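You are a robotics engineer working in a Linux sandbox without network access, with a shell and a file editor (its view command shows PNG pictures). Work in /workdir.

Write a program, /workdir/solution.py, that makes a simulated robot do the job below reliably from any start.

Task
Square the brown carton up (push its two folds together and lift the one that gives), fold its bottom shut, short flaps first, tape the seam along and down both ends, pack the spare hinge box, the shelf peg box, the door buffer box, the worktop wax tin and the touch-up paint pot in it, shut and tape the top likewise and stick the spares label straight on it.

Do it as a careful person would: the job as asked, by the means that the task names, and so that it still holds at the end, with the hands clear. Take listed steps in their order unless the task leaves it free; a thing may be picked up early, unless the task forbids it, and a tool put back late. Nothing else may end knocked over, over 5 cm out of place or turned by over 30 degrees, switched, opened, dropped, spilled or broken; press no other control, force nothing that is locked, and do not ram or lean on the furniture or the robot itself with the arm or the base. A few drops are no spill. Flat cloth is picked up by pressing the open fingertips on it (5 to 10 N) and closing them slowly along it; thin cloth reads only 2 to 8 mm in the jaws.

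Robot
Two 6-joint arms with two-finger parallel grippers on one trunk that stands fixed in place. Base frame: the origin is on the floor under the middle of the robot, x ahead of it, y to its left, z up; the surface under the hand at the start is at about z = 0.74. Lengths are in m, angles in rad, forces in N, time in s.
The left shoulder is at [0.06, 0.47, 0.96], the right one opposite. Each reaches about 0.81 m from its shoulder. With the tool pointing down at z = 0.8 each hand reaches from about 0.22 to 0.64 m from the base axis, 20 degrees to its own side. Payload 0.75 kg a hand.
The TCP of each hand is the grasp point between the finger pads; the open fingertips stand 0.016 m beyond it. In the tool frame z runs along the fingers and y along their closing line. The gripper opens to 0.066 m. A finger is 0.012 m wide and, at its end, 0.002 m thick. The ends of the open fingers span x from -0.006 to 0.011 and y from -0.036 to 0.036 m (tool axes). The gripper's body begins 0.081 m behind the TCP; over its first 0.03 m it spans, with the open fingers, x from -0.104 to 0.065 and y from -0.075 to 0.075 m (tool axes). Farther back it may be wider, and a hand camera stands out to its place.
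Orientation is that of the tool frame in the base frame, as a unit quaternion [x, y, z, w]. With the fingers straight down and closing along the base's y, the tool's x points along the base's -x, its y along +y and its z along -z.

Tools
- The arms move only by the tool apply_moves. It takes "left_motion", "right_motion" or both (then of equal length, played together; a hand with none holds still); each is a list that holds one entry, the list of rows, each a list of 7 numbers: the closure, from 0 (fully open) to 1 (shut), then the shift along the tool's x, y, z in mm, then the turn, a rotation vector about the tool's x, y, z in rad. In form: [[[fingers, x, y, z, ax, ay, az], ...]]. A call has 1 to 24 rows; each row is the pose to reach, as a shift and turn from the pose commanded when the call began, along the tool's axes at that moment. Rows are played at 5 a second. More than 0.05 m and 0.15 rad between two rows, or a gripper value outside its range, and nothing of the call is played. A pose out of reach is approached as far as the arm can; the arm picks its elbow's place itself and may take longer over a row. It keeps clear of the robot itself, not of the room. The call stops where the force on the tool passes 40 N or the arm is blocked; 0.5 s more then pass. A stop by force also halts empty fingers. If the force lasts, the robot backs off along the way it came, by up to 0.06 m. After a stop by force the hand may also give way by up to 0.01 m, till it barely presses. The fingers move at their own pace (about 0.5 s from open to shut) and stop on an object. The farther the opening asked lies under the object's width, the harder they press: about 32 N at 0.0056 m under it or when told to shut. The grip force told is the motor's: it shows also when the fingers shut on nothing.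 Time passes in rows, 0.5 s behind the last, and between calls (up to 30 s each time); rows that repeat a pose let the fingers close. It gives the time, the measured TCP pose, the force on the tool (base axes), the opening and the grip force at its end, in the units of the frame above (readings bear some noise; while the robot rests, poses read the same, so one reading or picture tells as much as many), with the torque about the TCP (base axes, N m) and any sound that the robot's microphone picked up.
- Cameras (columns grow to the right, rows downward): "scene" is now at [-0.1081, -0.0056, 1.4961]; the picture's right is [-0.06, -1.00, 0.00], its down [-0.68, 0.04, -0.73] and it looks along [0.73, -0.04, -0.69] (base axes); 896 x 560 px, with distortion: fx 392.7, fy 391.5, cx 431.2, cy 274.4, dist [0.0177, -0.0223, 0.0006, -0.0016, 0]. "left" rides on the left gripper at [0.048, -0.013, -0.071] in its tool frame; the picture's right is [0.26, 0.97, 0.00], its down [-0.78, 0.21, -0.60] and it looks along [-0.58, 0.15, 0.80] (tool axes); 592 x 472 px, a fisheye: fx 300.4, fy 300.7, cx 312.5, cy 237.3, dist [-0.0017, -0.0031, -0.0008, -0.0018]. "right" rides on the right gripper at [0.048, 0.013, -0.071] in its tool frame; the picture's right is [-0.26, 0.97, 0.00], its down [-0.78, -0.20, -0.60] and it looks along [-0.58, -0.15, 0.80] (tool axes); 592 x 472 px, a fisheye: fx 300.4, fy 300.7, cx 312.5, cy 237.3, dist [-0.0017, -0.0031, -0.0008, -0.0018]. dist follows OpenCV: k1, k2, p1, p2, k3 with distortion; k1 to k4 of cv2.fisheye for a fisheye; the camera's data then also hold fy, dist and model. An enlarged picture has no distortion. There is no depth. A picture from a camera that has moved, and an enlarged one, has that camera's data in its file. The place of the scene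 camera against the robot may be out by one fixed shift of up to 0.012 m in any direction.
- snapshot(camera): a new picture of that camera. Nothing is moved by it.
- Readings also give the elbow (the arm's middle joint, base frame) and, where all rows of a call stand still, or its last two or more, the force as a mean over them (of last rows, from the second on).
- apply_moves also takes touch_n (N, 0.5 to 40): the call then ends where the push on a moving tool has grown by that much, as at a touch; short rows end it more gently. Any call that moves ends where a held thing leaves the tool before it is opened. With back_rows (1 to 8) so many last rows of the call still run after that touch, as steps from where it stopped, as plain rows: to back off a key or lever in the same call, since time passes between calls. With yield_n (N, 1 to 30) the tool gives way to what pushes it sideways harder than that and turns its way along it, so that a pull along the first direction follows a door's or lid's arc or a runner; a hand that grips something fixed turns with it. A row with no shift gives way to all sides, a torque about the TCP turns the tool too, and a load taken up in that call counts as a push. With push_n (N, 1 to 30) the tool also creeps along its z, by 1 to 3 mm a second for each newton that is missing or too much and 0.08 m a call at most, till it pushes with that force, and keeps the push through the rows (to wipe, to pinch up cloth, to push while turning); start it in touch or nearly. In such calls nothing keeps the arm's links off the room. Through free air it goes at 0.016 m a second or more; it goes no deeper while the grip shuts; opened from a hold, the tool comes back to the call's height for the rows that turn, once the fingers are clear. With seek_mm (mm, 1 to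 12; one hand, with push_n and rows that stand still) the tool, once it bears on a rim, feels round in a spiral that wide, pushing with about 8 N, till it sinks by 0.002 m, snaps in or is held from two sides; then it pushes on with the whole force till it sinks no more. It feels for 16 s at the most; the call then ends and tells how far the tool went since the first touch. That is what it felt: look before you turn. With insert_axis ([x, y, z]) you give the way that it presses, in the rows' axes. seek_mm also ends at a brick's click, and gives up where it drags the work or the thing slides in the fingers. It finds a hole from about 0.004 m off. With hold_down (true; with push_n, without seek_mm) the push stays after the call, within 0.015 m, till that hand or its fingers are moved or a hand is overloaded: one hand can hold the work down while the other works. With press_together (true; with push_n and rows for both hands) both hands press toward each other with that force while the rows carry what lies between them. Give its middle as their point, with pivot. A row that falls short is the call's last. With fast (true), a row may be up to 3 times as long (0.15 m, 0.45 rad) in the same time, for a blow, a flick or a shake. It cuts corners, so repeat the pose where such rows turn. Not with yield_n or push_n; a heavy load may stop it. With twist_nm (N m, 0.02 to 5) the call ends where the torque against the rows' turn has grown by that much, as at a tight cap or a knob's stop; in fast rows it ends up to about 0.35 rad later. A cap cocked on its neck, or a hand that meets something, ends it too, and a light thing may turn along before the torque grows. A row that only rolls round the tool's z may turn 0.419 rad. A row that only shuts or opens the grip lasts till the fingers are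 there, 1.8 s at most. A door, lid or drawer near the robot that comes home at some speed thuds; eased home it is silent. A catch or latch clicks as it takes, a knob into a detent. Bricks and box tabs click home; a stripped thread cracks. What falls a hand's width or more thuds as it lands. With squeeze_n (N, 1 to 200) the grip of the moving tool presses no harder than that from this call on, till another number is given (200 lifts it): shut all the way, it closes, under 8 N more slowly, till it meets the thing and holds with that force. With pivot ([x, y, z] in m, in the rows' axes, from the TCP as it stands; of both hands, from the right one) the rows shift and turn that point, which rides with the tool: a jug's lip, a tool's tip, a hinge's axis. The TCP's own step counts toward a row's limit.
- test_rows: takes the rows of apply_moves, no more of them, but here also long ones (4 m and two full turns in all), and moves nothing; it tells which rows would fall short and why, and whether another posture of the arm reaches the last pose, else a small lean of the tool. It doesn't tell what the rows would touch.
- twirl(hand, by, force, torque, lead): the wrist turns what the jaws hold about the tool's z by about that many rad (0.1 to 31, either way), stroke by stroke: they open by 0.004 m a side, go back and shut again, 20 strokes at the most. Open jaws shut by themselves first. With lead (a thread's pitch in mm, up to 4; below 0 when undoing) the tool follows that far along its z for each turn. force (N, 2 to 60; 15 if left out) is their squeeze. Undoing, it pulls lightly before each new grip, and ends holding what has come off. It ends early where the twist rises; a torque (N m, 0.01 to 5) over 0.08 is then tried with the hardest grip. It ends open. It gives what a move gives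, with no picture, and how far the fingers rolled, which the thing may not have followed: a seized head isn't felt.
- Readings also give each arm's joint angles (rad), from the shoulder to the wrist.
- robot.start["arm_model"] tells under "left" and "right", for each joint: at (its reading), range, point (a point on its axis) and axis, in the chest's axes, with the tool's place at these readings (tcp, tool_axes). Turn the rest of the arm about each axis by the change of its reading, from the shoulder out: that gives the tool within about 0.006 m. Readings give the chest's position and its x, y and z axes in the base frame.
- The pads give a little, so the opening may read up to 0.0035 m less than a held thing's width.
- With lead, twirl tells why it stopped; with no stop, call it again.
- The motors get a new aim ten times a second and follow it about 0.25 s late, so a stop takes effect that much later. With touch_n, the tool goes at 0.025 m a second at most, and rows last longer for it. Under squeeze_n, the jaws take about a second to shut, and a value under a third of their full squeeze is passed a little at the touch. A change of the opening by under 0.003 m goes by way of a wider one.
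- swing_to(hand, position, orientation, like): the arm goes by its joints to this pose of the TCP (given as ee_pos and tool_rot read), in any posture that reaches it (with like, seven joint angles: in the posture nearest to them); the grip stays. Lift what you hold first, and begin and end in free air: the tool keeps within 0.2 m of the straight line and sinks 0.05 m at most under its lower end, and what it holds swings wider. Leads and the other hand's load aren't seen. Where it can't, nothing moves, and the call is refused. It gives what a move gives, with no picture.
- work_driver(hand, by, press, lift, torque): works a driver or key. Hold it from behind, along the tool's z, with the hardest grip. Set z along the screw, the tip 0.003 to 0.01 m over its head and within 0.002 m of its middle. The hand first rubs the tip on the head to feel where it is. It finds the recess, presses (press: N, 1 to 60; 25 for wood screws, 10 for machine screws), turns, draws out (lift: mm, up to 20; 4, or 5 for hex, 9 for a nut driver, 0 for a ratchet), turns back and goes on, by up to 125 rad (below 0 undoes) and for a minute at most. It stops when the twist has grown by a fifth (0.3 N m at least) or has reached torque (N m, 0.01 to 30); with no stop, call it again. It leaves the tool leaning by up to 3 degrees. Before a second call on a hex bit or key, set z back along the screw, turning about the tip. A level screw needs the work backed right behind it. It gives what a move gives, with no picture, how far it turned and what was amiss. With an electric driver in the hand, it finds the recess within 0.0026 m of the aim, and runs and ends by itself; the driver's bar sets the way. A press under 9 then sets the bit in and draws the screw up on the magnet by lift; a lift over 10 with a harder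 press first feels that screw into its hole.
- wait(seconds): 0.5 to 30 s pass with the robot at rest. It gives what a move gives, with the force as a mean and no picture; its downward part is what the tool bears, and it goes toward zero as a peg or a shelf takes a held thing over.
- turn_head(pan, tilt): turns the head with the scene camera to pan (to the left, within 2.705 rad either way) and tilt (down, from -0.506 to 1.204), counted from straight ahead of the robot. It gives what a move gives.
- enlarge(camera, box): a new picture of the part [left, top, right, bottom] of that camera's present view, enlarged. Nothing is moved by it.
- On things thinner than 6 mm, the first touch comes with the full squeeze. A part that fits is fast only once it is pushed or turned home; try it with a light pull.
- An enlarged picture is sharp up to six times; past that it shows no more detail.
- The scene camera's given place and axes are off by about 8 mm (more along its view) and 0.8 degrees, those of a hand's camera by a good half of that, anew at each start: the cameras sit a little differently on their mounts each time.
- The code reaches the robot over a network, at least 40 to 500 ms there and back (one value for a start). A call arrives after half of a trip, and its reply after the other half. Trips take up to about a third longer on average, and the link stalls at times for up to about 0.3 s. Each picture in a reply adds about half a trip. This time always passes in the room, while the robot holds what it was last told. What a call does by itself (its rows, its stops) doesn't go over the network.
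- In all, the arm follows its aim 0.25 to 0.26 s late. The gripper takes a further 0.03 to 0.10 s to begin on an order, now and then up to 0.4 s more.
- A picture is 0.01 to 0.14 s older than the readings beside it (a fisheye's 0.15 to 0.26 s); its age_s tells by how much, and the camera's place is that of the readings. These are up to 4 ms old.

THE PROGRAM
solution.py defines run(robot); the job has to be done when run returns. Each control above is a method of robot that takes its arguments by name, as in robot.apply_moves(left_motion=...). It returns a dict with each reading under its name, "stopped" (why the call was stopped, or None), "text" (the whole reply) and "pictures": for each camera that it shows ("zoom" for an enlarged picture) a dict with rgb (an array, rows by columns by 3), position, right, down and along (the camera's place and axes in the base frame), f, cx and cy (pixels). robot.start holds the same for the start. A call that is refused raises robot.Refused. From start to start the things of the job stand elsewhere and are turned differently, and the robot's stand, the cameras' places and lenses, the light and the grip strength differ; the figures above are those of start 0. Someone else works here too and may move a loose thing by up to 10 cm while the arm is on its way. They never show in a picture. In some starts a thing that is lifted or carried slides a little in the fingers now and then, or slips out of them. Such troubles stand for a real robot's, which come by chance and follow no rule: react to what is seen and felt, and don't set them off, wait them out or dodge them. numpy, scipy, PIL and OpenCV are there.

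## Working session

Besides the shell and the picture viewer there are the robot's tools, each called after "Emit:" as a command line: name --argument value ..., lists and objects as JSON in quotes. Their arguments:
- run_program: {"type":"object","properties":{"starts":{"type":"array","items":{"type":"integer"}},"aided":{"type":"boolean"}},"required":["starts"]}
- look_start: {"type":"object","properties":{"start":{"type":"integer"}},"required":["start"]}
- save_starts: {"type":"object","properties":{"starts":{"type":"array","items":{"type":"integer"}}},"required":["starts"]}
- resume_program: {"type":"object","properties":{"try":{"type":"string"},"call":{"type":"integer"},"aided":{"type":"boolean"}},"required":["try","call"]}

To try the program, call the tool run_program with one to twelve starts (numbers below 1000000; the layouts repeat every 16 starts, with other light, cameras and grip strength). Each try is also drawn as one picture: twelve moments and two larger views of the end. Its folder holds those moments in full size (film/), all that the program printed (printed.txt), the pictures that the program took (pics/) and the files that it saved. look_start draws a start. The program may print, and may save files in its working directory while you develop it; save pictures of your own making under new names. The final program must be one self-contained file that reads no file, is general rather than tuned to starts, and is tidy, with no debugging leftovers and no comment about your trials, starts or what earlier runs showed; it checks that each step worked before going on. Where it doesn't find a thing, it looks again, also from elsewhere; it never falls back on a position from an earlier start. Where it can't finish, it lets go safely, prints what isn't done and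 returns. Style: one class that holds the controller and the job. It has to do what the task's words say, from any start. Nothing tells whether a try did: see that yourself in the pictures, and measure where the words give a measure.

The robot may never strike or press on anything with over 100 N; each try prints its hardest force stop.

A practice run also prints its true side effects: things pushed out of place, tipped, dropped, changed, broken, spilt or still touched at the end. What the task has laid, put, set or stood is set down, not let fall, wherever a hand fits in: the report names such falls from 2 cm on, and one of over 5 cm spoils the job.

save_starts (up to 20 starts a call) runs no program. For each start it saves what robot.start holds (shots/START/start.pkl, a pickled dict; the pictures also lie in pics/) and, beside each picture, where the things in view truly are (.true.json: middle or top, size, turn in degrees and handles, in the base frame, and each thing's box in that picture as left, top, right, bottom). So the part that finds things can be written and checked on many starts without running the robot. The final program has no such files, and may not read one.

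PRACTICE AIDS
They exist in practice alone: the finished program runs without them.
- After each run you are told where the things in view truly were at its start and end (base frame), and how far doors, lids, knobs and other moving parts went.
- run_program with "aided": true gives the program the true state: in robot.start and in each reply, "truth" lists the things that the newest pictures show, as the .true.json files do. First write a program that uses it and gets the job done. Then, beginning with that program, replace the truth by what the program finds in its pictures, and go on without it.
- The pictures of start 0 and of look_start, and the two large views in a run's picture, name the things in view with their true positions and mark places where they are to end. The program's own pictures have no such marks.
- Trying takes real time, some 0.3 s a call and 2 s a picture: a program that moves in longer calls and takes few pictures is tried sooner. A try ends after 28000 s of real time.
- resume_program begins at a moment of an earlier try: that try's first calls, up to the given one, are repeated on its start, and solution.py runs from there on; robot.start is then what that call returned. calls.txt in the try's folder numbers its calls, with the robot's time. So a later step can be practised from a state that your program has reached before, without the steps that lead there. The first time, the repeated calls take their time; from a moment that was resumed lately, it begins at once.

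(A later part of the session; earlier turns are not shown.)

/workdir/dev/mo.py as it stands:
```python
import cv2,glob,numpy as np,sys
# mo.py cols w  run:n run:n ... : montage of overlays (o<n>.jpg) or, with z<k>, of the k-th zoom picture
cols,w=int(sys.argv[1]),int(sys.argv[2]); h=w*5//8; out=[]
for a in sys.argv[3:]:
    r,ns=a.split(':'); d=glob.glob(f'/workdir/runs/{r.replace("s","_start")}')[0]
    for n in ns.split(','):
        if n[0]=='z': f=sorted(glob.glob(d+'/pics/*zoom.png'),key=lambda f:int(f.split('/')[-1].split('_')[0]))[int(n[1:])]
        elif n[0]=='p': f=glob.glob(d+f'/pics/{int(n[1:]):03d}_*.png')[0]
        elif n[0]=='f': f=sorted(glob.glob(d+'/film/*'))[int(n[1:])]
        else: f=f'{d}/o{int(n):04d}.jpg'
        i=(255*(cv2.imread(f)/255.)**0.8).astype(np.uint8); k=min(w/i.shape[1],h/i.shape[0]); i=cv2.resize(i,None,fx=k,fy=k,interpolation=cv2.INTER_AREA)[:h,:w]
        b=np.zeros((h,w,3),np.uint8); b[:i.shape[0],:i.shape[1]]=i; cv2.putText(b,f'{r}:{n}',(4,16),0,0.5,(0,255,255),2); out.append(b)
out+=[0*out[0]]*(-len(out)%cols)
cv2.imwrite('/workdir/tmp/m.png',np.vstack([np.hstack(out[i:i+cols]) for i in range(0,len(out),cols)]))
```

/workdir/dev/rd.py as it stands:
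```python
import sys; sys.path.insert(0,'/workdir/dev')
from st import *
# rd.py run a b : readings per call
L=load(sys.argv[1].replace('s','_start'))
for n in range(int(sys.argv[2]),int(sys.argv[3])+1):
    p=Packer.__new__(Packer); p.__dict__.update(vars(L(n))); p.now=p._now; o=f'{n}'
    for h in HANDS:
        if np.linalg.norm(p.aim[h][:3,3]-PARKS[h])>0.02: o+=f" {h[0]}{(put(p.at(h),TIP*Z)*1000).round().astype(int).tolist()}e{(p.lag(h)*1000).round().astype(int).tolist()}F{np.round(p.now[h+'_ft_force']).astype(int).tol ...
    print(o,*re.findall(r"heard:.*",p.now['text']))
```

```bash
cd /workdir; cat src/70_flaps.py src/75_tape.py
```

```text
    # ---- the flaps ----

    def hinge(self, k):
        """The middle of an upper flap's hinge, the way along it and the level way into the carton."""
        middle, f, n = self.frame()
        e, way = heading(self.carton.row[2] + self.carton.row[3]), 1 if k < 2 else -1
        root = middle + way * (WIDTH * e if k % 2 else LENGTH * f) + (self.carton.height + HINGE[k % 2] - TABLE) * Z
        return (root, f, -way * n) if k % 2 else (root, e, -way * np.cross(e, Z))

    def on_flap(self, k, run, bend, r, off=0.0):
        """A point off a flap's outer face, run along its hinge and r from it, at a bend in degrees."""
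        root, way, inward = self.hinge(k)
        return root + run * way + r * dipped(inward, bend - 90) - (off + BOARD) * dipped(inward, bend)

    def bend(self, k):
        return np.degrees(self.carton.upper[k])

    def expect(self, k, bend):
        self.carton.upper[k] = rad(bend)
        self.note_carton()

    def hold_carton(self, k=LEFT):
        """The left hand keeps the carton in place: it bears on the edge of a flap, or grips the left one if that is spread."""
        spread = self.bend(LEFT) < -20
        k = LEFT if spread else k
        _, _, inward = self.hinge(k)
        if spread:
            holds = [tool(self.on_flap(k, 0, bend, FLAP - 0.016, -BOARD / 2), dipped(inward, 90 + bend), roll * inward)
                     for bend, roll in product((self.bend(k) - 8, self.bend(k) - 16), (1, -1))]
            paths = [[along(T, [0, 0, -0.055]), T] for T in holds]
        else:
            run, turns = (0.05, [0]) if k == LEFT else (0.025, [25, 35, 45, 55])
            edge = self.on_flap(k, run, self.bend(k), FLAP, -BOARD / 2)
            holds = [turned(tool(edge + 0.004 * inward + 0.01 * Z, dipped(inward, dip), roll * np.cross(Z, inward)), Z, rad(turn), edge)
                     for turn, (dip, roll) in product(turns, ((11, 1), (19, -1)))]
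            paths = [[shift(T, 0.04 * Z), T] for T in holds]
        self.closure["left"] = 0.0 if k == LEFT else 1.0
        path = self.choose("left", paths, None, (FLAPS[k], "right"), near=0.01)
        self.travel("left", path)
        self.see_carton(0.006, 2)
        self.go("left", path[1], step=0.008)
        if spread:
            self.grip(1, "left")
            if self.gap("left") < 0.0008:
                raise Trouble("the flap is not in the jaws")
        else:
            self.bear("left", -10 * Z, 0.012)
        return path[0]

    def let_carton_go(self, clear):
        if self.bend(LEFT) < -20:
            self.grip(0, "left")
        self.go("left", clear, step=0.01)
        self.park()

    def square(self):
        """Push the near wall round, well past the right angle, till the tube stays square."""
        for _ in range(3):
            if self.carton.row[3] > rad(79):
                return
            clear = self.hold_carton()
            (root, e, _), (_, f, n), yaw = self.hinge(NEAR), self.frame(), self.carton.row[2]
            corner = root + WIDTH * e - 0.015 * Z
            points = [corner - 0.13 * heading(yaw + t) - BOARD * heading(yaw + t - np.pi / 2)
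                      for t in np.linspace(self.carton.row[3], rad(136), 7)]
            paths = [[tip(point, dipped(f, dip), roll * n) for point in [points[0] - 0.03 * f] + points]
                     for dip, roll in product((45, 55, 35), (1, -1))]
            path = self.choose("right", paths, 1, ("carton", *FLAPS))
            self.closure["right"] = 1.0
            self.travel("right", path)
            self.go("right", path[1:], step=0.01)
            self.go("right", path[-2::-1], step=0.02)
            self.carton.row[:2] += WIDTH * (e - heading(yaw + rad(82)))[:2]
            self.carton.row[3] = rad(82)
            self.note_carton()
            self.park("right")
            self.let_carton_go(clear)
            self.find_carton()
        if self.carton.row[3] < rad(75):
            raise Trouble("the carton is not square")

    def crease(self, k):
        """With the jaws astride a short wall, press its flap far down into the carton, so that it stays shut."""
        (root, e, inward), (_, f, n) = self.hinge(k), self.frame()
        if k == NEAR:
            turns = np.linspace(min(self.carton.upper[k], rad(70)), rad(75), 7)
            arc = (0.066j - np.r_[0.04, np.full(7, 0.008)]) * np.exp(-1j * np.r_[turns[0], turns])
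            fingers, margin, way_in = 0.55 * n - Z, 0.004, [*zip(arc.real, arc.imag), (0.055, 0.008), (0.055, -0.031)]
        else:
            fingers, margin, way_in = 0.45 * f + 0.55 * n - Z, 0.013, [(0.034, 0.1), (0.036, 0.05), (0.042, 0), (0.042, -0.031)]

        def place(x, z, gap, roll):
            """The tool with its inner fingertip x inward of the hinge and z above it."""
            return tip(root + 0.04 * e + x * inward + z * Z, fingers, roll * inward, -roll * gap / 2)

        paths = [[place(x, z, JAW, roll) for x, z in way_in] for roll in (1, -1)]
        path = self.choose("right", paths, 0, ("carton", FLAPS[k]), near=0.01)
        self.closure["right"] = 0.0
        self.travel("right", path)
        self.go("right", path[1:], step=0.009, push=[0 * Z] * (len(path) - 2) + [-7 * Z])
        nearest = 0.019 if self.bend(k) < 65 else 0.012
        for x in np.arange(nearest, way_in[-1][0] - 0.003, 0.01)[::-1]:
            self.regrip("right", x + margin, place(x, -0.031, x + margin, 1 if path is paths[0] else -1), -10 * Z)
        self.regrip("right", JAW, path[-1])
        self.by("right", 0.125 * Z, step=0.015)
        self.expect(k, 87)

    def dragging_path(self, k, sense, bends, dips, way, roll):
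        """The fingers lie over a flap's edge and draw it toward them: inward if sense is 1, outward if it is -1."""
        path = []
        for bend in bends:
            dip = np.interp(abs(bend), *dips)
            off = (sense - 1) * BOARD / 2
            if dip + sense * bend < 90:
                point = self.on_flap(k, 0, bend, FLAP - 0.004, -BOARD / 2) + 0.025 * dipped(way, dip) + 0.013 * dipped(way, dip - 90)
            else:
                point = self.on_flap(k, 0, bend, 0.06, off + sense * 0.002)
            path.append(tip(point, dipped(way, dip), roll * np.cross(Z, way)))
        return [shift(path[0], 0.04 * Z)] + path

    def drag_far_flap(self):
        clear, (_, f, _) = self.hold_carton(), self.frame()
        paths = [self.dragging_path(FAR, 1, np.linspace(self.bend(FAR), 100, 11), ([0, 20, 70], [low, low + 2, high]), f, roll)
                 for high, low, roll in product((88, 80), (45, 38, 30), (1, -1))]
        path = self.choose("right", paths, 1, ("carton", FLAPS[FAR], FLAPS[NEAR]), near=0.01)
        self.closure["right"] = 1.0
        self.travel("right", path)
        self.go("right", path[1:], step=0.01)
        self.go("right", path[-2:-7:-1], step=0.015)
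        self.back_off("right")
        self.expect(FAR, 45)
        self.let_carton_go(clear)

    def shut_short_flaps(self):
        """Fold the near flap and the far flap in, and crease them till they stay shut."""
        for k in (NEAR, FAR, NEAR):
            for _ in range(4):
                if self.bend(k) > 84.5:
                    break
                if k == FAR and self.bend(k) < 25:
                    self.drag_far_flap()
                elif k == NEAR and self.bend(k) < 45:
                    clear = self.hold_carton(FAR)
                    self.crease(k)
                    self.let_carton_go(clear)
                else:
                    self.crease(k)
                self.find_carton(np.where(np.arange(4) == k, 45, 10))
            if self.bend(k) <= 79:
                raise Trouble("a short flap stands too high")

    def top(self):
        """The middle of the shut carton's top."""
        return np.array([*self.carton.row[:2], self.carton.height + HINGE[1] + BOARD])

    def shut_long_flaps(self):
        """Fold both long flaps in together, and leave the left fingertips across the seam to hold them."""
        _, f, n = self.frame()
        paths = {}
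        for hand, k, way, dips, closure in (("left", LEFT, -n, (26, 33, 33), 0), ("right", RIGHT, unit(n + 0.6 * f), (30, 45, 55), 1)):
            marks = [(self.bend(k), 0.035)] + [(t, 0.004) for t in [*np.linspace(self.bend(k), 0, 3), *range(15, 91, 15)]]
            choices = [[tip(self.on_flap(k, -0.05, t, 0.062, off), dipped(way, np.interp(t, (-45, 0, 90), dips)), roll * np.cross(Z, way))
                        for t, off in marks] for roll in (1, -1)]
            paths[hand] = self.choose(hand, choices, closure, ("carton", *FLAPS, *HANDS))
            self.closure[hand] = float(closure)
            self.travel(hand, paths[hand])
        self.see_carton(0.006, 2)
        push = {hand: [(t > 0) * (3 + t / 20) * dipped(inward, t) for t in (0, 0, 0, 15, 30, 45, 60, 75)]
                for hand, inward in zip(HANDS, (-n, n))}
        self.move({hand: path[1:7] for hand, path in paths.items()}, step=0.008, push={hand: push[hand][:6] for hand in HANDS})
        if (self.lag("left") - self.lag("right")) @ n > 0.032:
            self.move({hand: path[0] for hand, path in paths.items()}, step=0.01)
            self.expect(NEAR, 75)
            self.expect(FAR, 75)
            raise Trouble("the short flaps are in the way")
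        self.move({hand: path[7:9] for hand, path in paths.items()}, step=0.008, push={hand: push[hand][6:] for hand in HANDS})
        self.go("right", resting(paths["right"][-1], self.top()[2] - 0.002, 0), step=0.004, push=-8 * Z)
        self.go("left", resting(paths["left"][-1], self.top()[2] + 0.002), step=0.004, push=-4 * Z)
        self.carton.upper[:] = np.pi / 2
        before = self.top()
        self.see_carton(0.02, 6, 4)
        over = resting(shift(paths["left"][-1], self.top() - before - 0.033 * n), self.top()[2])
        self.go("left", shift(over, 0.002 * Z), step=0.005, push=-4 * Z)
        self.go("left", over, push=-16 * Z)
        self.by("right", 0.03 * Z + 0.03 * dipped(unit(-n - 0.6 * f), -55), step=0.01)
        self.park("right")
        self.see_carton(0.008, 3, 3, (0, 0, 0, 40))
        if self.bend(RIGHT) < 78:
            raise Trouble("the long flaps have not stayed down")
        self.expect(RIGHT, 90)

    def spread_long_flaps(self):
        """Bend both long flaps outward together, to make room for a hand."""
        if max(self.bend(LEFT), self.bend(RIGHT)) < -26:
            return
        _, f, n = self.frame()
        paths = {}
        for hand, k, ways in (("left", LEFT, [-n]), ("right", RIGHT, [unit(n + 0.3 * f), n])):
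            choices = [self.dragging_path(k, -1, np.linspace(self.bend(k), -95, 11), ([0, 80], [dip, dip + 18]), way, roll)
                       for way, dip, roll in product(ways, (40, 33), (1, -1))]
            paths[hand] = self.choose(hand, choices, 1, (FLAPS[k], *HANDS), near=0.01)
            self.closure[hand] = 1.0
            self.travel(hand, paths[hand])
        self.see_carton(0.006, 2)
        self.move({hand: path[1:] for hand, path in paths.items()}, step=0.008)
        self.move({hand: path[-2:4:-1] + [shift(path[5], 0.06 * Z)] for hand, path in paths.items()}, step=0.012)
        self.expect(LEFT, -38)
        self.expect(RIGHT, -38)
        self.find_carton((10, 35, 10, 35))
        if max(self.bend(LEFT), self.bend(RIGHT)) > -26:
            raise Trouble("the long flaps have not stayed out")

    # ---- the tape ----

    def gun_pose(self, roller, pitch, ahead):
        """The tool pose that brings the held gun's roller to a point, its nose pitched down by so many degrees."""
        u, v = dipped(ahead, pitch), dipped(ahead, pitch - 90)
        return along(pose(roller, np.column_stack([u, v, np.cross(u, v)])), -ROLLER) @ self.held["right"].grip

    def note_grip(self, grip):
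        self.held["right"].grip = grip
        self.load["right"] = (4.5, np.c_[put(inverse(grip), GUN_BALLS[:, :3]), GUN_BALLS[:, 3]])
        self.nose["right"] = put(inverse(grip), ROLLER)

    def take_gun(self):
        """Lift the tape gun by its handle, and see how it hangs."""
        self.find_gun()
        home = self.gun if self.gun_home is None else self.gun_home
        dips = (31, 36, 41, 46, 51) if self.carton.height == INVERTED else (41, 36, 46, 51, 56)
        paths = [[shift(self.gun @ grip, 0.07 * Z), self.gun @ grip, home @ grip]
                 for grip in (tool(GUN_GRIP + ahead * X, dipped(X, dip), Y) for ahead, dip in product((0, 0.012), dips))]
        _, T, back = self.choose("right", paths, 0, (*GUN_PARTS, "left"), near=0.008)
        self.closure["right"] = 0.0
        self.travel("right", [shift(T, 0.07 * Z), T])
        if not still_there(self.look(put(self.gun, ROLL), 0.14), "bluish", put(self.gun, drum(0.072, 0) + ROLL + 0.024 * Z)):
            raise Trouble("the tape gun has moved")
        self.go("right", T, step=0.01)
        self.grip(1, "right")
        if not 0.012 < self.gap("right") < 0.03:
            self.grip(0, "right")
            raise Trouble("the tape gun is not in the jaws")
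        for name in GUN_PARTS:
            del self.things[name]
        self.held["right"] = SimpleNamespace(name="tape gun", home=back, opening=0)
        self.gun_home = home
        self.note_grip(inverse(self.gun) @ T)
        self.by("right", 0.16 * Z, step=0.02)
        self.see_gun()

    def see_gun(self):
        """Find how the gun sits in the jaws, from the edges of its side plate and its roll as seen in a few poses."""
        arcs = [drum(diameter, 0)[2:17] + ROLL - 0.025 * Z for diameter in (0.106, 0.072)]
        lines = dashes([edge for line in (GUN_PLATE, *arcs) for edge in zip(line, line[1:])]) - GUN_GRIP
        seat, sights = along(inverse(self.held["right"].grip), GUN_GRIP), []
        for yaw in (45, 15, 65, 30):
            with suppress(NoRoom):
                self.travel("right", self.choose("right", [[self.gun_pose(np.array([0.5, y, z]), 55, heading(rad(yaw)))]
                                                           for y, z in product((-0.15, -0.25, -0.35), (0.98, 1.03))]))
                T = self.at("right")
                view = self.look(put(T @ seat, [0.13, 0, 0]), 0.19)
                view.hidden[:] = False
                x, fit = fit_edges(view, lambda rows: np.array([put(T @ seat @ nudge(row), lines) for row in rows]),
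                                   np.zeros(6), [0.008, 0.006, 0.008, 0.05, 0.25, 0.06])
                if fit > 0.3:
                    sights.append((view, T, project(view, put(T @ seat @ nudge(x), GUN_PLATE - GUN_GRIP)), GUN_PLATE - GUN_GRIP))
            if len(sights) > 1:
                S, misfit = fit_outline(sights, [seat], np.array([0.003, 0.001, 0.003, 0.02, 0.08, 0.02]))
                if misfit < 0.003:
                    return self.note_grip(inverse(along(S, -GUN_GRIP)))
        raise Trouble("the tape gun is not to be seen in the hand")

    def return_gun(self):
        home = self.held["right"].home
        self.set_down("right", [shift(home, 0.08 * Z), home])
        self.nose["right"], self.gun, self.gun_home = TIP * Z, self.gun_home, None
        self.note_gun()

    def tape_path(self, marks):
        f, yaw = self.frame()[1], self.carton.row[2]
        return [self.gun_pose(self.top() + (x * f + z * Z) / 1000, pitch, heading(yaw + rad(skew))) for x, z, pitch, skew, _, _ in marks]

    def roll_tape(self, marks):
        """Lead the roller along marks, and tell what was heard meanwhile."""
        self.heard, f = "", self.frame()[1]
        self.go("right", self.tape_path(marks), [ahead * f + up * Z for *_, ahead, up in marks], step=0.006, turn=0.04)
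        return self.heard

    def tape_seen(self):
        """For points along the seam, whether there is tape on them."""
        view = self.find_carton()
        seam = self.top() + np.linspace(0.114, -0.114, 20)[:, None] * self.frame()[1]
        return sample(coloured(view, "tape"), project(view, seam))

    def tape_seam(self):
        """Tape up the far wall, along the seam and down the near wall, while the left hand holds the flaps."""
        self.insist(self.take_gun, partial(self.withdraw, "right"))
        self.see_carton(0.008, 3, 2)
        _, f, n = self.frame()
        self.travel("right", self.tape_path(TAPE_ON + TAPE_OFF))
        self.go("left", self.aim["left"], push=-22 * Z)
        if "rip" not in self.roll_tape(TAPE_ON[1:]):
            raise Trouble("the tape does not catch")
        aside = shift(self.aim["left"], 0.06 * n + 0.05 * f)
        self.go("left", [shift(self.aim["left"], 0.03 * Z + 0.03 * n), shift(aside, 0.03 * Z), shift(aside, 0.005 * Z)], step=0.012)
        self.go("left", aside, push=-24 * Z, step=0.004)
        self.roll_tape(TAPE_OFF)
        self.by("left", 0.04 * Z + 0.03 * n, step=0.012)
        self.return_gun()
        taped = self.tape_seen()
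        if taped.mean() < 0.75 or not (taped[:2].any() and taped[-2:].any()):
            raise Trouble("the tape does not lie along the whole seam")
```

```bash
cd /workdir; cat dev/dev.py dev/st.py dev/why.py; cut -c1-170 runs/137_start23/log.txt | tail -50
```

```text
"""development wrapper round job.Packer: state per call, truth, debug pictures"""
import sys,os,glob,pickle,json,time; sys.path.insert(0,'/workdir/dev')
import build
from job import *
import job
np.set_printoptions(precision=4,suppress=True,linewidth=170)
from base import project as proj0
D=np.radians
class Dev(Packer):
    verbose=False
    SKIP=('robot','now','n','_v')
    def __init__(s,robot,resume=None):
        s.n=0; s.truth={}; s.st={}
        Packer.__init__(s,robot); s.settruth(robot.start)
        if resume and robot.start['clock']>0:
            s.n=resume[1]; st={}
            with open(glob.glob(f'/workdir/runs/{resume[0]}*/state.pkl')[0],'rb') as fh:
                while True:
                    try: k,v=pickle.load(fh); st[k]=v
                    except Exception: break
            for k in sorted(st):
                if k<s.n:
                    with open('state.pkl','ab') as g: pickle.dump((k,st[k]),g)
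            s.__dict__.update(pickle.loads(st[s.n]))
    def settruth(s,r):
        if isinstance(r.get('truth'),list):
            s.truth={t['name']:t for t in r['truth']}; s.st.setdefault('seen',{}).update(s.truth)
    def save(s):
        with open('state.pkl','ab') as f: pickle.dump((s.n,pickle.dumps({'_now':{k:v for k,v in s.now.items() if k not in('pictures','truth')},**{k:v for k,v in s.__dict__.items() if k not in s.SKIP and k!='_now'}})),f)
    def call(s,name,**kw):
        s.n+=1
        try: r=Packer.call(s,name,**kw)
        except NoRoom: s.n-=1; raise
        if name in('snapshot','enlarge'): s.settruth(r)
        s.save()
        if s.__class__.watch and name in('apply_moves','wait') and 'travel' not in [f.function for f in __import__('inspect').stack(0)]:
            now=s.now; s.view(s.__class__.watch[0],s.__class__.watch[1],True); s.now=now; fr=[sys._getframe(k) for k in range(1,8) if len(__import__('inspect').stack(0))>k]
            fr=next((f for f in fr if f.f_code.co_name not in('play','move','go','by','grip','call','wrapped')),fr[-1]); s.brief(f'{fr.f_code.co_name[:6]}:{fr.f_lineno}')
        return r
    watch=None; split=False
    def gun_truth(s):
        t=s.truth.get('blue tape gun'); G0=s.at('right')@inverse(s.held['right'].grip)
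        if not t or 'handles' not in t: return None
        c=np.array(t['centre']); h=np.array(t['handles'][0])
        def res(x):
            R=Rotation.from_rotvec(x).as_matrix()@G0[:3,:3]
            return np.r_[(R@[-0.0943,-0.0168,-0.004]-(h-c))/0.0005,wrap(np.arctan2(R[1,0],R[0,0])-D(t['yaw']))/0.008*np.hypot(R[0,0],R[1,0]),(np.arccos(np.clip(R[2,2],-1,1))-D(t['tilt']))/0.008]
        return pose(c,Rotation.from_rotvec(least_squares(res,np.zeros(3)).x).as_matrix()@G0[:3,:3])
    def rollers(s):
        _,f,n=s.frame(); A=np.array([f,n,Z]); o=''; O=s.top(); t=s.truth.get('brown carton')
        for tag,G in (('est',s.at('right')@inverse(s.held['right'].grip)),('true',s.gun_truth())):
            if G is None: continue
            if tag=='true' and t:
                f=min((k*heading(D(t['yaw'])) for k in (1,-1)),key=lambda v:-v@f); n=np.cross(Z,f); A=np.array([f,n,Z]); c=np.array(t['centre'])
                O=min((c+k*(WIDTH+BOARD/2)*n for k in (1,-1)),key=lambda v:np.linalg.norm(v-O)); O[2]=s.top()[2]
            o+=f"{tag}{(A@(put(G,ROLLER)-O)*1000).round().astype(int).tolist()}p{np.degrees(np.arctan2(-G[2,0],G[:3,0]@f)):.0f}w{np.degrees(G[:3,2]@f):.0f},{np.degrees(G[2,2]):.0f} ".replace(', ',',')
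        return o+f"g{s.gap('right')*1000:.1f}"
    def move(s,paths,push=None,**kw):
        if not s.split or any(isinstance(p,np.ndarray) for p in paths.values()): return Packer.move(s,paths,push=push,**kw)
        n=min(len(p) for p in paths.values()); F={h:np.broadcast_to((push or {}).get(h,0.0),(len(p),3)) for h,p in paths.items()}
        for k in range(0,n,s.split): Packer.move(s,{h:p[k:min(k+s.split,n)] for h,p in paths.items()},push={h:F[h][k:min(k+s.split,n)] for h in paths},**kw)
    def peek(s,P,way,hands=HANDS):
        """hand camera picture of a point from the side that way points to"""
        for h in hands:
            cam=np.array([0.048,-0.013 if h=='left' else 0.013,-0.071]); out=[]
            for d,az,el,dip,tw,roll in product((0.2,0.26),(0,30,-30,50,-50),(35,50),(80,60,40),(0,50,-50,100,-100),(1,-1)):
                w=heading(np.arctan2(way[1],way[0])+rad(az)); eye=P+d*dipped(w,-el); g=heading(np.arctan2(-w[1],-w[0])+rad(tw))
                T=along(tool(eye,dipped(g,dip),roll*np.cross(Z,g)),-cam)
                if (T[:3,:3]@[-0.58,0,0.8])@unit(P-eye)>0.85: out.append([T])
            try: T=s.choose(h,out,0,near=0.03)
            except NoRoom: continue
            s.closure[h]=0.0; w=Dev.watch; Dev.watch=None; s.travel(h,T); pic=s.call('snapshot',camera=h)['pictures'][h]; d=P-pic['position']
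            v=np.array([d@pic['right'],d@pic['down'],d@pic['along']]); r=np.hypot(*v[:2]); uv=v[:2]/r*np.arctan2(r,v[2])*pic['f']+[pic['cx'],pic['cy']]
            s.call('enlarge',camera=h,box=[int(x) for x in (max(uv[0]-130,0),max(uv[1]-100,0),min(uv[0]+130,592),min(uv[1]+100,472))]); s.park(h); Dev.watch=w; return
        print('no peek')
    def ends(s):
        _,f,n=s.frame()
        for k in (1,-1): s.peek(s.top()+k*0.124*f-0.03*Z,k*f,HANDS[::k])
    def brief(s,tag):
        T=s.truth; c=T.get('brown carton'); inv=s.carton.height!=UPRIGHT; names=('left','front','right','back') if inv else ('right','front','left','back')
        fl=' '.join('-' if v is None else f'{v:.0f}' for v in [T.get(f'brown carton {n} {"bottom" if inv else "top"} flap',{}).get('now') for n in names])
        h=' '.join(f"{h[0]}{(s.lag(h)*1000).round().astype(int).tolist()}F{np.round(s.now[h+'_ft_force']).astype(int).tolist()}".replace(' ','') for h in HANDS if np.linalg.norm(s.aim[h][:3,3]-PARKS[h])>0.02)
        g=T.get('blue tape gun')
        if g and getattr(s.held.get('right'),'name','')=='tape gun' and 'grip' in vars(s.held['right']):
            h=h[h.index('r['):]+' '+s.rollers()
        print(f"{s.n} {tag} {s.carterr()} [{fl}] {h}",*re.findall(r"heard:.*",s.now['text']))
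    def look(s,middle,half):
        v=Packer.look(s,middle,half)
        with open('views.pkl','ab') as f: pickle.dump(SimpleNamespace(eye=v.eye,f=v.f,centre=v.centre,size=v.size,table=s.table_tones,n=s.n,truth=s.truth,q={h:s.joints(h) for h in HANDS},gap={h:s.gap(h) for h in HANDS},middle=middle,half=half),f)
        s._v=v; return v
    def do(s,f,*a):
        try: f(*a); s.mark(f.__name__)
        except Trouble as e:
            import traceback; print('TROUBLE',f.__name__,e,[(t.name,t.lineno) for t in traceback.extract_tb(e.__traceback__)][1:4]); s.show(); s.look(WORK+0.1*Z,0.3); raise SystemExit
    def mark(s,tag): s.save(); print(f'== {tag} [{s.n}]')
    def show(s,tag='',hands=HANDS):
        o=f'[{s.n}] {tag}'
        for h in ([hands] if isinstance(hands,str) else hands):
            o+=f' | {h[0]} {s.at(h)[:3,3].round(3)} e{(s.lag(h)*1000).round(1)} {np.degrees(np.linalg.norm(turn_between(s.at(h),s.aim[h]))):.1f}d F{np.round(s.now[h+"_ft_force"])} g{s.gap(h)*1000:.1f}'
        for l in s.now['text'].split('\n'):
            if not l.startswith(('clock','left_','right_','chest','head pan','left joints','right joints','stops so')) and 'f, cx and cy' not in l: o+=' // '+l
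        print(o)
    def view(s,P,half=0.3,quiet=False):
        pic=s.st.get('scenepic')
        if pic is None: pic=s.st['scenepic']={k:v for k,v in s.call('snapshot',camera='scene')['pictures']['scene'].items() if k!='rgb'}
        uv=proj0(pic,P)[0]; w=half*pic['f']/np.linalg.norm(np.array(P)-pic['position']); h=w*0.75
        z=s.call('enlarge',camera='scene',box=[int(v) for v in (max(uv[0]-w,0),max(uv[1]-h,0),min(uv[0]+w,896),min(uv[1]+h,560))])
        if not quiet: s.tsum()
        return z['pictures']['zoom']
    def tsum(s):
        T=s.truth; g=lambda n:T.get("brown carton "+n,{}).get("now"); c=T.get("brown carton")
        f=lambda e:" ".join(k[0].upper()+str(g(k+" "+e+" flap")) for k in ("left","right","front","back") if g(k+" "+e+" flap") is not None)
        print(f"   T[{s.n}] wall",s.wall(),"| bot",f("bottom"),"| top",f("top"),"|","" if not c else (c["centre"],c["yaw"],c["tilt"]))
    def wall(s):
        g=lambda n:s.truth.get("brown carton "+n,{}).get("now")
        return g("left wall") or g("right wall") or (g("back wall") and round(180-g("back wall"),1))
    def true_things(s):
        for n,t in s.st['seen'].items():
            if 'size' in t and 'centre' in t and not n.startswith('brown') and n!='spares label':
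                s.things[n]=(flat(t['centre'],D(t['yaw'])),np.array(t['size'])/2)
    def lying(s):
        t=s.truth['brown carton']; a=heading(D(t['yaw'])); return np.array([*t['centre'][:2],0.74]),a,np.cross(Z,a)
    def choose(s,hand,paths,closure=None,without=(),**kw):
        try: return Packer.choose(s,hand,paths,closure,without,**kw)
        except Trouble:
            names=['table']+[n for n in s.things if n not in without]+['other']
            for p in paths[:4*s.verbose]:
                room,tr=best_track(hand,p)
                c=None if tr is None else s.clearances(hand,tr,closure,('table',*without)).min(axis=0)
                print('# room',round(room,2),None if tr is None else (len(tr),{n:round(float(v),3) for n,v in zip(names,c) if v<0.01}))
            raise
    def see_carton(s,*a,**k):
        k0=k.get('least',0.2); t0=time.time()
        try: v=Packer.see_carton(s,*a,**k)
        finally:
            v=s.__dict__.pop('_v'); 
            lines=carton_points(carton_lines(v,s.faces(),s.carton.row,s.carton.height),[s.carton.row],s.carton.height)[0]
            s.overlay(v,lines); r=s.carton.row
            print(f'[{s.n}] C {r[0]:.3f} {r[1]:.3f} {np.degrees(r[2]):.0f} {np.degrees(r[3]):.0f} f{edge_fit(v,lines):.2f} {s.carterr()}{s.flaperr()}')
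        return v
    def overlay(s,v,lines):
        im=v.rgb.copy()
        for l in project(v,lines): cv2.line(im,tuple((l[0]*16).astype(int)),tuple(((l[0]+0.4*(l[1]-l[0]))*16).astype(int)),(0,255,255),1,cv2.LINE_AA,4)
        cv2.imwrite(f'o{s.n:04d}.jpg',im[...,::-1])
    def flaperr(s):
        if s.carton.height is None: return ''
        inv=s.carton.height==INVERTED; names=('left','front','right','back') if inv else ('right','front','left','back')
        t=[s.truth.get(f'brown carton {n} {"bottom" if inv else "top"} flap',{}).get('now') for n in names]
        return ' |'+' '.join(f'{np.degrees(b):.0f}/'+('-' if v is None else f'{v:.0f}') for b,v in zip(s.carton.upper,t))
    def carterr(s):
        t=s.truth.get('brown carton')
        if t is None: return '?'
        x,y,yaw,ph=s.carton.row; w=s.wall()
        if s.carton.height is None: return f"e{(x-t['centre'][0])*1000:.0f},{(y-t['centre'][1])*1000:.0f},{np.degrees(yaw)-t['yaw']:.0f} w{w} t{t['tilt']}"
        d=min((np.array([x,y])+k*(WIDTH*heading(yaw+ph)+BOARD/2*heading(yaw+np.pi/2))[:2]-t['centre'][:2] for k in (1,-1)),key=np.linalg.norm)
        return f"e{d[0]*1000:.0f},{d[1]*1000:.0f},{np.degrees(wrap(yaw-D(t['yaw']),np.pi)):.0f} w{w} t{t['tilt']}"
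    def report(s):
        for n,(T,h) in s.things.items():
            t=s.st.get('seen',{}).get({'tape gun':'blue tape gun'}.get(n,n))
            if n=='tape gun': T=s.gun
            if n=='label feeder': t=s.st.get('seen',{}).get('spares label'); T=s.label@flat([0,0,0],-np.pi/2)
            if t and 'centre' in t: print(n[:12],((T[:3,3]-t['centre'])*1000).round(1)[:2],round(float(np.degrees(wrap(yaw_of(T)-D(t['yaw']),np.pi))),1),end='; ')
        print('edge',round(s.edge,3),round(s.left_edge,3),'leaflet',s.things['leaflet'][0][:2,3].round(2),round(np.degrees(yaw_of(s.things['leaflet'][0]))),s.things['leaflet'][1].round(2))
    def true_up(s,h):
        e=s.lag(h); n=s.n; Packer.true_up(s,h)
        if s.n>n: print(f'[{n}] trim {h[0]}',(e*1000).round(),s.n-n,(s.lag(h)*1000).round(),s.q[h][4].round(2))
    def touch_table(s,h,T):
        try: return Packer.touch_table(s,h,T)
        finally: print(f'[{s.n}] touch {h} {T[:2,3].round(2)} z {(finger_ends(s.at(h),s.gap(h))[:,2].min()-0.74)*1000:.1f} lag {s.lag(h)[2]*1000:.1f} F {np.round(s.now[h+"_ft_force"])}')

def full(robot,resume=None,fn=None):
    """whole job; details to log.txt, only troubles printed"""
    import builtins,traceback,dev
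    log=open('log.txt','w',buffering=1); s=Dev(robot,resume); t0=time.time(); real=builtins.print
    def quiet(*a,**k): real(*a,**k,file=log)
    def loud(*a,**k):
        e=sys.exc_info()[1]; where=[] if e is None else [f'{t.name}:{t.lineno}' for t in traceback.extract_tb(e.__traceback__) if t.name not in('insist','attempt','work','wrapped','call','play','check_move','move','go')][:5]
        for f in (log,sys.stdout): real(f'[{s.n}]',*[str(x).split(' Not done')[0][:130] for x in a],*where,file=f)
    dev.print=quiet; job.print=loud
    for name in 'survey clear_table clear_away lay_ready push_folds stand_up square slide shut_short_flaps shut_long_flaps take_gun see_gun tape_seam turn_over spread_long_flaps pack take_label lay_label label_carton'.split():
        def wrapped(self,*a,_f=getattr(Packer,name),_n=name):
            r=_f(self,*a); self.save(); quiet(f'== {_n} {a[0] if _n in("pack","clear_away") else ""} [{self.n}] {time.time()-t0:.0f}s')
            if _n=='survey': self.report()
            if _n=='tape_seam':
                real(f'[{self.n}] tape',self.heard.replace('heard:','|').replace('rip, ','r').replace('rip','r'))
                if Dev.peeks: self.ends(); self.save()
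            if _n=='pack' and a[0] in self.truth: quiet((inverse(self.berth(a[0]))@np.r_[self.truth[a[0]]['centre'],1]*1000).round()[:3],self.truth[a[0]].get('tilt'),round(self.drift,4))
            return r
        wrapped.__name__=name; setattr(Dev,name,wrapped)
    try: (fn or Packer.work)(s)
    except Exception: real(f'[{s.n}]',traceback.format_exc()[-700:])
    s.look(WORK+0.05*Z,0.3); real(f'{time.time()-t0:.0f}s real')
Dev.peeks=True
import sys,glob,pickle; sys.path.insert(0,'/workdir/dev')
from dev import *
def load(run,n=None):
    st={}
    with open(glob.glob(f'/workdir/runs/{run}*/state.pkl')[0],'rb') as fh:
        while True:
            try: k,v=pickle.load(fh); st[k]=v
            except Exception: break
    return (lambda n: SimpleNamespace(**pickle.loads(st[n]))) if n is None else SimpleNamespace(**pickle.loads(st[n]))
def views(run):
    d=glob.glob(f'/workdir/runs/{run}*')[0]; out={}
    pics=[(json.load(open(j)),j[:-5]+'.png') for j in sorted(glob.glob(d+'/pics/*zoom.json'),key=lambda f:int(f.split('/')[-1].split('_')[0]))]; k=0
    with open(d+'/views.pkl','rb') as fh:
        while True:
            try: v=pickle.load(fh)
            except Exception: break
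            while abs(pics[k][0]['f']-v.f)>0.06 or abs(pics[k][0]['cx']-v.centre[0])>0.06 or abs(pics[k][0]['cy']-v.centre[1])>0.06: k+=1
            v.file=pics[k][1]; k+=1; out[v.n]=v
    return out
def fill(v):
    v.rgb=cv2.imread(v.file)[...,::-1].copy(); v.fields={}; v.tones=tones(v.rgb)-v.table
    solid=cv2.morphologyEx(coloured(v,"dark").astype(np.uint8),cv2.MORPH_OPEN,np.ones((9,9))); v.hidden=cv2.dilate(solid,np.ones((9,9)))>0
    return v
def packer(run,n):
    p=Packer.__new__(Packer); p.__dict__.update(vars(load(run,n))); return p
import sys; sys.path.insert(0,'/workdir/dev')
from st import *
def why(p,hand,paths,closure,without):
    names=['table']+[n for n in p.things if n not in without]+['other']
    for pa in paths:
        room,tr=best_track(hand,pa)
        c=None if tr is None else p.clearances(hand,tr,closure,('table',*without)).min(axis=0)
        print('# room',round(room,2),None if tr is None else (len(tr),{n:round(float(v),3) for n,v in zip(names,c) if v<0.012}))
if __name__=='__main__':
  for run,n in (('136_start5',260),('136_start11',239),('136_start7',221)):
    p=packer(run,n); print(run,p.carton.row[:2],np.degrees(p.carton.row[2:]),'gun',p.gun[:2,3],np.degrees(yaw_of(p.gun)),p.edge)
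    why(p,'right',p.pressing_paths(p.frame()[0],p.carton.row[2],rad(2)),1,("carton",*HANDS))
== pack door buffer box [736] 1805s
[-3.  0. -0.] 0 -0.005
[738] trim l [ 1.  4. -0.] 1 [-2. -0. -1.] 0.62
[759] C 0.404 -0.193 7 90 f0.37 e2,-0,-0 w88.8 t90 |-0/- -48/-46 1/0 -46/-
[761] trim r [-1. -1. -5.] 1 [-1. -0.  2.] 1.25
[763] C 0.405 -0.193 7 90 f0.34 e3,-0,-0 w88.8 t90 |-0/-0 -48/-46 1/0 -46/-47
[770] C 0.405 -0.193 7 90 f0.34 e3,-0,-0 wNone t90 |-0/- -48/- 1/- -46/-47
== pack worktop wax tin [770] 1867s
[ 1. -1. -1.] 0 -0.0047
[779] trim l [3. 3. 1.] 1 [-1. -2. -1.] 1.09
[785] trim l [-3. -3. -4.] 1 [ 1.  1. -1.] 1.64
[789] trim r [-1.  1.  8.] 1 [ 0.  1. -0.] 1.31
[796] C 0.403 -0.193 7 90 f0.33 e1,0,-0 w88.8 t90 |-0/- -48/-46 1/0 -46/-
[799] C 0.404 -0.193 7 90 f0.35 e2,-0,-0 w88.8 t90 |-0/-0 -48/-46 1/0 -46/-47
[800] trim r [ 1.  2. -5.] 1 [-1.  0. -2.] 1.49
[808] C 0.404 -0.193 7 91 f0.33 e2,-0,-0 wNone t90 |-0/- -48/- 1/- -46/-47
== pack touch-up paint pot [808] 1927s
[-4. -1. -0.] 0 -0.0048
[815] C 0.405 -0.193 7 91 f0.32 e3,-0,-0 w88.8 t90 |-0/- -48/-46 1/- -46/-47
[827] C 0.417 -0.152 43 91 f0.33 e1,-1,1 wNone t90 |-0/- -48/- 1/- -46/-
== slide  [827] 1958s
[830] C 0.416 -0.152 43 91 f0.33 e1,-1,1 w88.8 t90 |-0/-0 -48/-45 1/0 -46/-
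[849] C 0.419 -0.151 42 91 f0.39 e2,1,0 wNone t90 |2/- -47/- 94/- -40/-
[851] trim l [ 1. -1. 10.] 1 [-1. -1.  0.] 0.34
[853] C 0.419 -0.151 42 91 f0.37 e2,0,0 w88.8 t90 |2/-0 -47/-46 94/89 -40/-
[857] trim r [ 2. -1. 11.] 1 [-1.  0. -1.] 0.47
[868] C 0.414 -0.157 41 92 f0.38 e-0,-2,0 wNone t90 |45/- -46/- 91/- -39/-
[882] C 0.412 -0.154 40 91 f0.39 e1,1,0 wNone t90 |86/- -46/- 91/- -38/-
== shut_short_flaps  [882] 2077s
[887] trim r [2. 4. 8.] 1 [ 1. -1.  1.] 1.13
[889] C 0.412 -0.155 40 91 f0.36 e1,1,0 w88.8 t90 |86/86 -46/-45 91/88 -38/-36
[897] trim r [-3. -2. -4.] 1 [-1. -1.  3.] 1.69
[899] C 0.415 -0.149 44 91 f0.40 e1,-0,-0 wNone t90 |86/- -46/- 91/- -38/-
== slide  [899] 2103s
[904] trim r [3. 1. 3.] 1 [-1.  0. -1.] 1.4
[906] C 0.415 -0.149 44 91 f0.38 e1,0,-0 w88.8 t90 |86/- -46/-45 91/88 -38/-35
[911] C 0.413 -0.149 44 90 f0.33 e0,-0,1 w89.1 t90 |90/- 90/85 90/90 90/90
[916] C 0.413 -0.149 44 91 f0.36 e-0,-0,1 w89.1 t90 |90/90 90/88 90/90 90/90
== shut_long_flaps  [916] 2140s
== see_gun  [931] 2185s
== take_gun  [931] 2185s
[932] C 0.413 -0.149 44 91 f0.34 e-0,-0,1 w89.1 t90 |90/90 90/88 90/90 90/90
[936] Drawing back, because the tape does not catch. shut_and_tape:2005 tape_seam:1786
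[941] trim r [ 2. -4.  6.] 1 [-0.  0. -2.] -0.49
[961] C 0.413 -0.149 44 91 f0.09 e4,-7,1 wNone t90 |90/- 90/- 90/- 90/-
[963] C 0.353 -0.123 43 95 f0.22 e-58,17,-0 wNone t90 |90/- 90/- 90/- 90/-
== survey  [963] 2258s
label feeder [1.1 0.5] 0.1; spare hinge  [-52.8  18.6] 0.6; shelf peg bo [-58.   22.5] 0.6; door buffer  [-58.8  20.6] 0.6; worktop wax  [-58.2  16.1] -68.4; touch-up pai
[963] Drawing back, because the left hand has no room for its work. shut_and_tape:2001 slide:1315 pinch:1304 choose:124 choose:877
[967] Stopped because the left hand has no room for its work. shut_and_tape:2001 slide:1315 pinch:1304 choose:124 choose:877
```

```bash
cd /workdir; export OMP_NUM_THREADS=1; python3 dev/rd.py 137s23 931 950; python3 dev/rd.py 137s23 468 501; ls runs/137_start23 | head -5;  python3 dev/mo.py 3 520 137s23:916,932,961,963,501,z-1
```

```text
931 l[383,-191,854]e[1,1,-1]F[0,-1,16]P[0,0,-16] r[408,-157,1170]e[2,1,-1]F[3,1,-2]P[0,0,0]
932 l[383,-191,854]e[1,1,-1]F[0,-1,16]P[0,0,-16] r[408,-157,1170]e[2,1,-1]F[3,1,-2]P[0,0,0]
933 l[383,-191,854]e[1,1,-1]F[1,-2,15]P[0,0,-16] r[450,-68,1091]e[-2,0,2]F[-3,-2,-6]P[0,0,0]
934 l[383,-191,854]e[0,1,-1]F[2,-5,20]P[0,0,-22] r[451,-68,1092]e[-2,0,2]F[-3,-2,-5]P[0,0,0]
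935 l[383,-191,854]e[0,1,-1]F[1,-5,20]P[0,0,-22] r[442,-85,1023]e[64,77,-30]F[6,5,-4]P[0,0,-7]
936 l[381,-192,853]e[-1,1,-2]F[-1,-2,21]P[0,0,-22] r[378,-161,1055]e[0,1,2]F[4,2,3]P[0,0,-7]
937 l[381,-192,853]e[-2,1,-2]F[0,0,21]P[0,0,-22] r[380,-161,1083]e[2,1,-3]F[0,1,-5]P[0,0,0]
938 l[381,-192,853]e[-2,1,-2]F[-1,0,21]P[0,0,-22] r[457,-745,1229]e[42,101,250]F[2,-1,-2]P[0,0,0]
939 l[381,-192,853]e[-2,1,-2]F[0,-1,20]P[0,0,-22] r[422,-846,979]e[4,0,-1]F[2,-1,-3]P[0,0,0]
940 l[381,-192,853]e[-2,1,-2]F[-1,-3,20]P[0,0,-22] r[353,-744,850]e[2,0,0]F[2,-2,-5]P[0,0,0]
941 l[381,-192,853]e[-2,1,-2]F[0,-3,19]P[0,0,-22] r[316,-661,818]e[2,-4,6]F[2,-1,-4]P[0,0,0]
942 l[381,-192,853]e[-2,1,-2]F[0,-3,20]P[0,0,-22] r[314,-657,810]e[0,0,-2]F[-1,-2,-1]P[0,0,0]
943 l[381,-192,853]e[-2,1,-2]F[0,-4,19]P[0,0,-22] r[315,-654,762]e[1,3,-2]F[-1,1,0]P[0,0,0]
944 l[381,-192,853]e[-2,1,-2]F[2,-6,19]P[0,0,-22] r[318,-655,751]e[4,2,0]F[-3,2,11]P[0,0,0]
945 l[381,-192,853]e[-2,1,-2]F[-1,-2,21]P[0,0,-22] r[314,-654,746]e[0,2,-5]F[0,0,1]P[0,0,0]
946 l[381,-192,853]e[-2,1,-2]F[-1,-2,21]P[0,0,-22] r[311,-653,806]e[-3,4,-7]F[0,0,-2]P[0,0,0]
947 l[381,-192,853]e[-2,1,-2]F[0,-1,21]P[0,0,-22] r[311,-652,806]e[-2,5,-7]F[0,-1,-2]P[0,0,0]
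948 l[381,-192,853]e[-2,1,-2]F[-1,-1,21]P[0,0,-22] r[286,-646,863]e[0,3,-4]F[0,0,-2]P[0,0,0]
949 l[382,-193,859]e[1,-1,6]F[0,1,4]P[0,0,0] r[286,-646,863]e[-1,3,-4]F[0,0,-2]P[0,0,0]
950 l[360,-170,910]e[1,-1,-1]F[2,-4,-1]P[0,0,0] r[286,-646,863]e[-1,3,-4]F[0,0,-1]P[0,0,0]
468 l[385,-190,938]e[0,2,1]F[0,-1,20]P[0,0,-16] r[315,-657,913]e[1,-2,0]F[0,0,-5]P[0,0,0]
469 l[385,-190,938]e[0,2,1]F[0,-1,18]P[0,0,-16] r[410,-738,1030]e[1,-1,1]F[-2,2,-3]P[0,0,0]
470 l[385,-190,938]e[0,2,1]F[-1,0,18]P[0,0,-16] r[466,-764,1142]e[1,0,1]F[-2,1,-5]P[0,0,0]
471 l[385,-190,937]e[0,2,0]F[-1,-1,18]P[0,0,-16] r[491,-378,1216]e[50,-172,59]F[-2,0,-7]P[0,0,0]
472 l[385,-190,937]e[0,2,0]F[-1,0,18]P[0,0,-16] r[428,-201,1161]e[0,-2,0]F[0,0,-3]P[0,0,0]
473 l[385,-190,937]e[0,2,0]F[-1,0,18]P[0,0,-16] r[428,-201,1161]e[0,-2,0]F[0,0,-3]P[0,0,0]
474 l[385,-190,937]e[0,2,0]F[0,-1,18]P[0,0,-16] r[414,-156,1160]e[2,0,-1]F[3,1,-4]P[0,0,0]
475 l[385,-190,937]e[0,2,0]F[0,-1,18]P[0,0,-16] r[414,-156,1160]e[2,0,-1]F[3,1,-4]P[0,0,0]
476 l[385,-190,937]e[0,2,0]F[0,-1,18]P[0,0,-16] r[414,-156,1160]e[2,0,-1]F[3,1,-4]P[0,0,0]
477 l[385,-190,937]e[0,2,0]F[0,-1,18]P[0,0,-16] r[454,-67,1163]e[0,0,3]F[-4,-2,-6]P[0,0,0]
478 l[384,-190,937]e[-1,2,1]F[1,-5,24]P[0,0,-22] r[454,-67,1161]e[1,1,1]F[-5,-2,-6]P[0,0,0]
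479 l[384,-190,937]e[-1,2,1]F[0,-2,24]P[0,0,-22] r[446,-86,1093]e[62,80,-30]F[3,4,-6]P[0,0,-7] heard: rip
480 l[384,-190,936]e[-1,2,0]F[2,-2,23]P[0,0,-22] r[383,-164,1125]e[1,2,2]F[4,3,5]P[0,0,-7] heard: snap, rip
481 l[377,-114,943]e[2,1,1]F[0,-1,2]P[0,0,0] r[381,-166,1126]e[-2,0,3]F[2,1,4]P[0,0,-7]
482 l[375,-111,937]e[0,3,0]F[1,-2,27]P[0,0,-24] r[381,-166,1126]e[-2,0,2]F[1,1,4]P[0,0,-7]
483 l[374,-111,937]e[0,4,1]F[0,-2,27]P[0,0,-24] r[290,-264,1108]e[74,83,-67]F[2,0,3]P[0,0,0] heard: rip, rip, rip
484 l[375,-111,938]e[0,4,1]F[0,-1,28]P[0,0,-24] r[204,-359,1061]e[-14,-14,-115]F[2,-1,-4]P[0,0,0] heard: rip, rip
485 l[374,-110,937]e[0,4,0]F[1,-1,27]P[0,0,-24] r[233,-330,1048]e[16,16,-127]F[0,0,-6]P[0,0,0] heard: rip
486 l[374,-110,937]e[0,4,0]F[-1,-1,27]P[0,0,-24] r[216,-348,1174]e[0,0,1]F[-1,0,-6]P[0,0,0] heard: snap
487 l[351,-93,971]e[-1,1,-5]F[1,-3,-1]P[0,0,0] r[215,-348,1175]e[-1,0,1]F[-2,0,-5]P[0,0,0]
488 l[351,-93,972]e[-2,1,-4]F[1,-3,0]P[0,0,0] r[311,-750,921]e[-3,13,12]F[0,0,-3]P[0,0,0]
489 l[351,-93,971]e[-2,1,-5]F[1,-2,0]P[0,0,0] r[317,-764,911]e[2,0,0]F[0,0,-3]P[0,0,0]
490 l[351,-93,972]e[-2,1,-5]F[1,-2,-1]P[0,0,0] r[328,-731,868]e[1,-1,0]F[1,0,-3]P[0,0,0]
491 l[351,-93,972]e[-2,1,-5]F[1,-3,-1]P[0,0,0] r[315,-654,831]e[0,0,-1]F[1,1,-2]P[0,0,0]
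492 l[351,-93,972]e[-2,1,-5]F[0,-2,0]P[0,0,0] r[317,-657,767]e[3,-3,2]F[-2,2,0]P[0,0,0]
493 l[351,-93,973]e[-2,1,-3]F[1,-2,-1]P[0,0,0] r[317,-658,753]e[3,-4,3]F[-1,2,2]P[0,0,0]
494 l[351,-93,972]e[-2,2,-4]F[1,-3,-1]P[0,0,0] r[316,-658,751]e[1,-3,0]F[0,0,1]P[0,0,0]
495 l[351,-93,972]e[-2,2,-4]F[1,-1,0]P[0,0,0] r[314,-657,833]e[0,-2,0]F[0,0,-1]P[0,0,0]
496 r[315,-658,835]e[1,-4,2]F[1,0,-2]P[0,0,0]
497 r[315,-658,835]e[1,-4,2]F[1,0,-2]P[0,0,0]
498 r[319,-728,860]e[0,0,1]F[-1,-1,-1]P[0,0,0]
499 r[295,-824,928]e[0,0,0]F[-1,-1,-1]P[0,0,0]
500
501
calls.txt
film
film.png
log.txt
o0099.jpg
```

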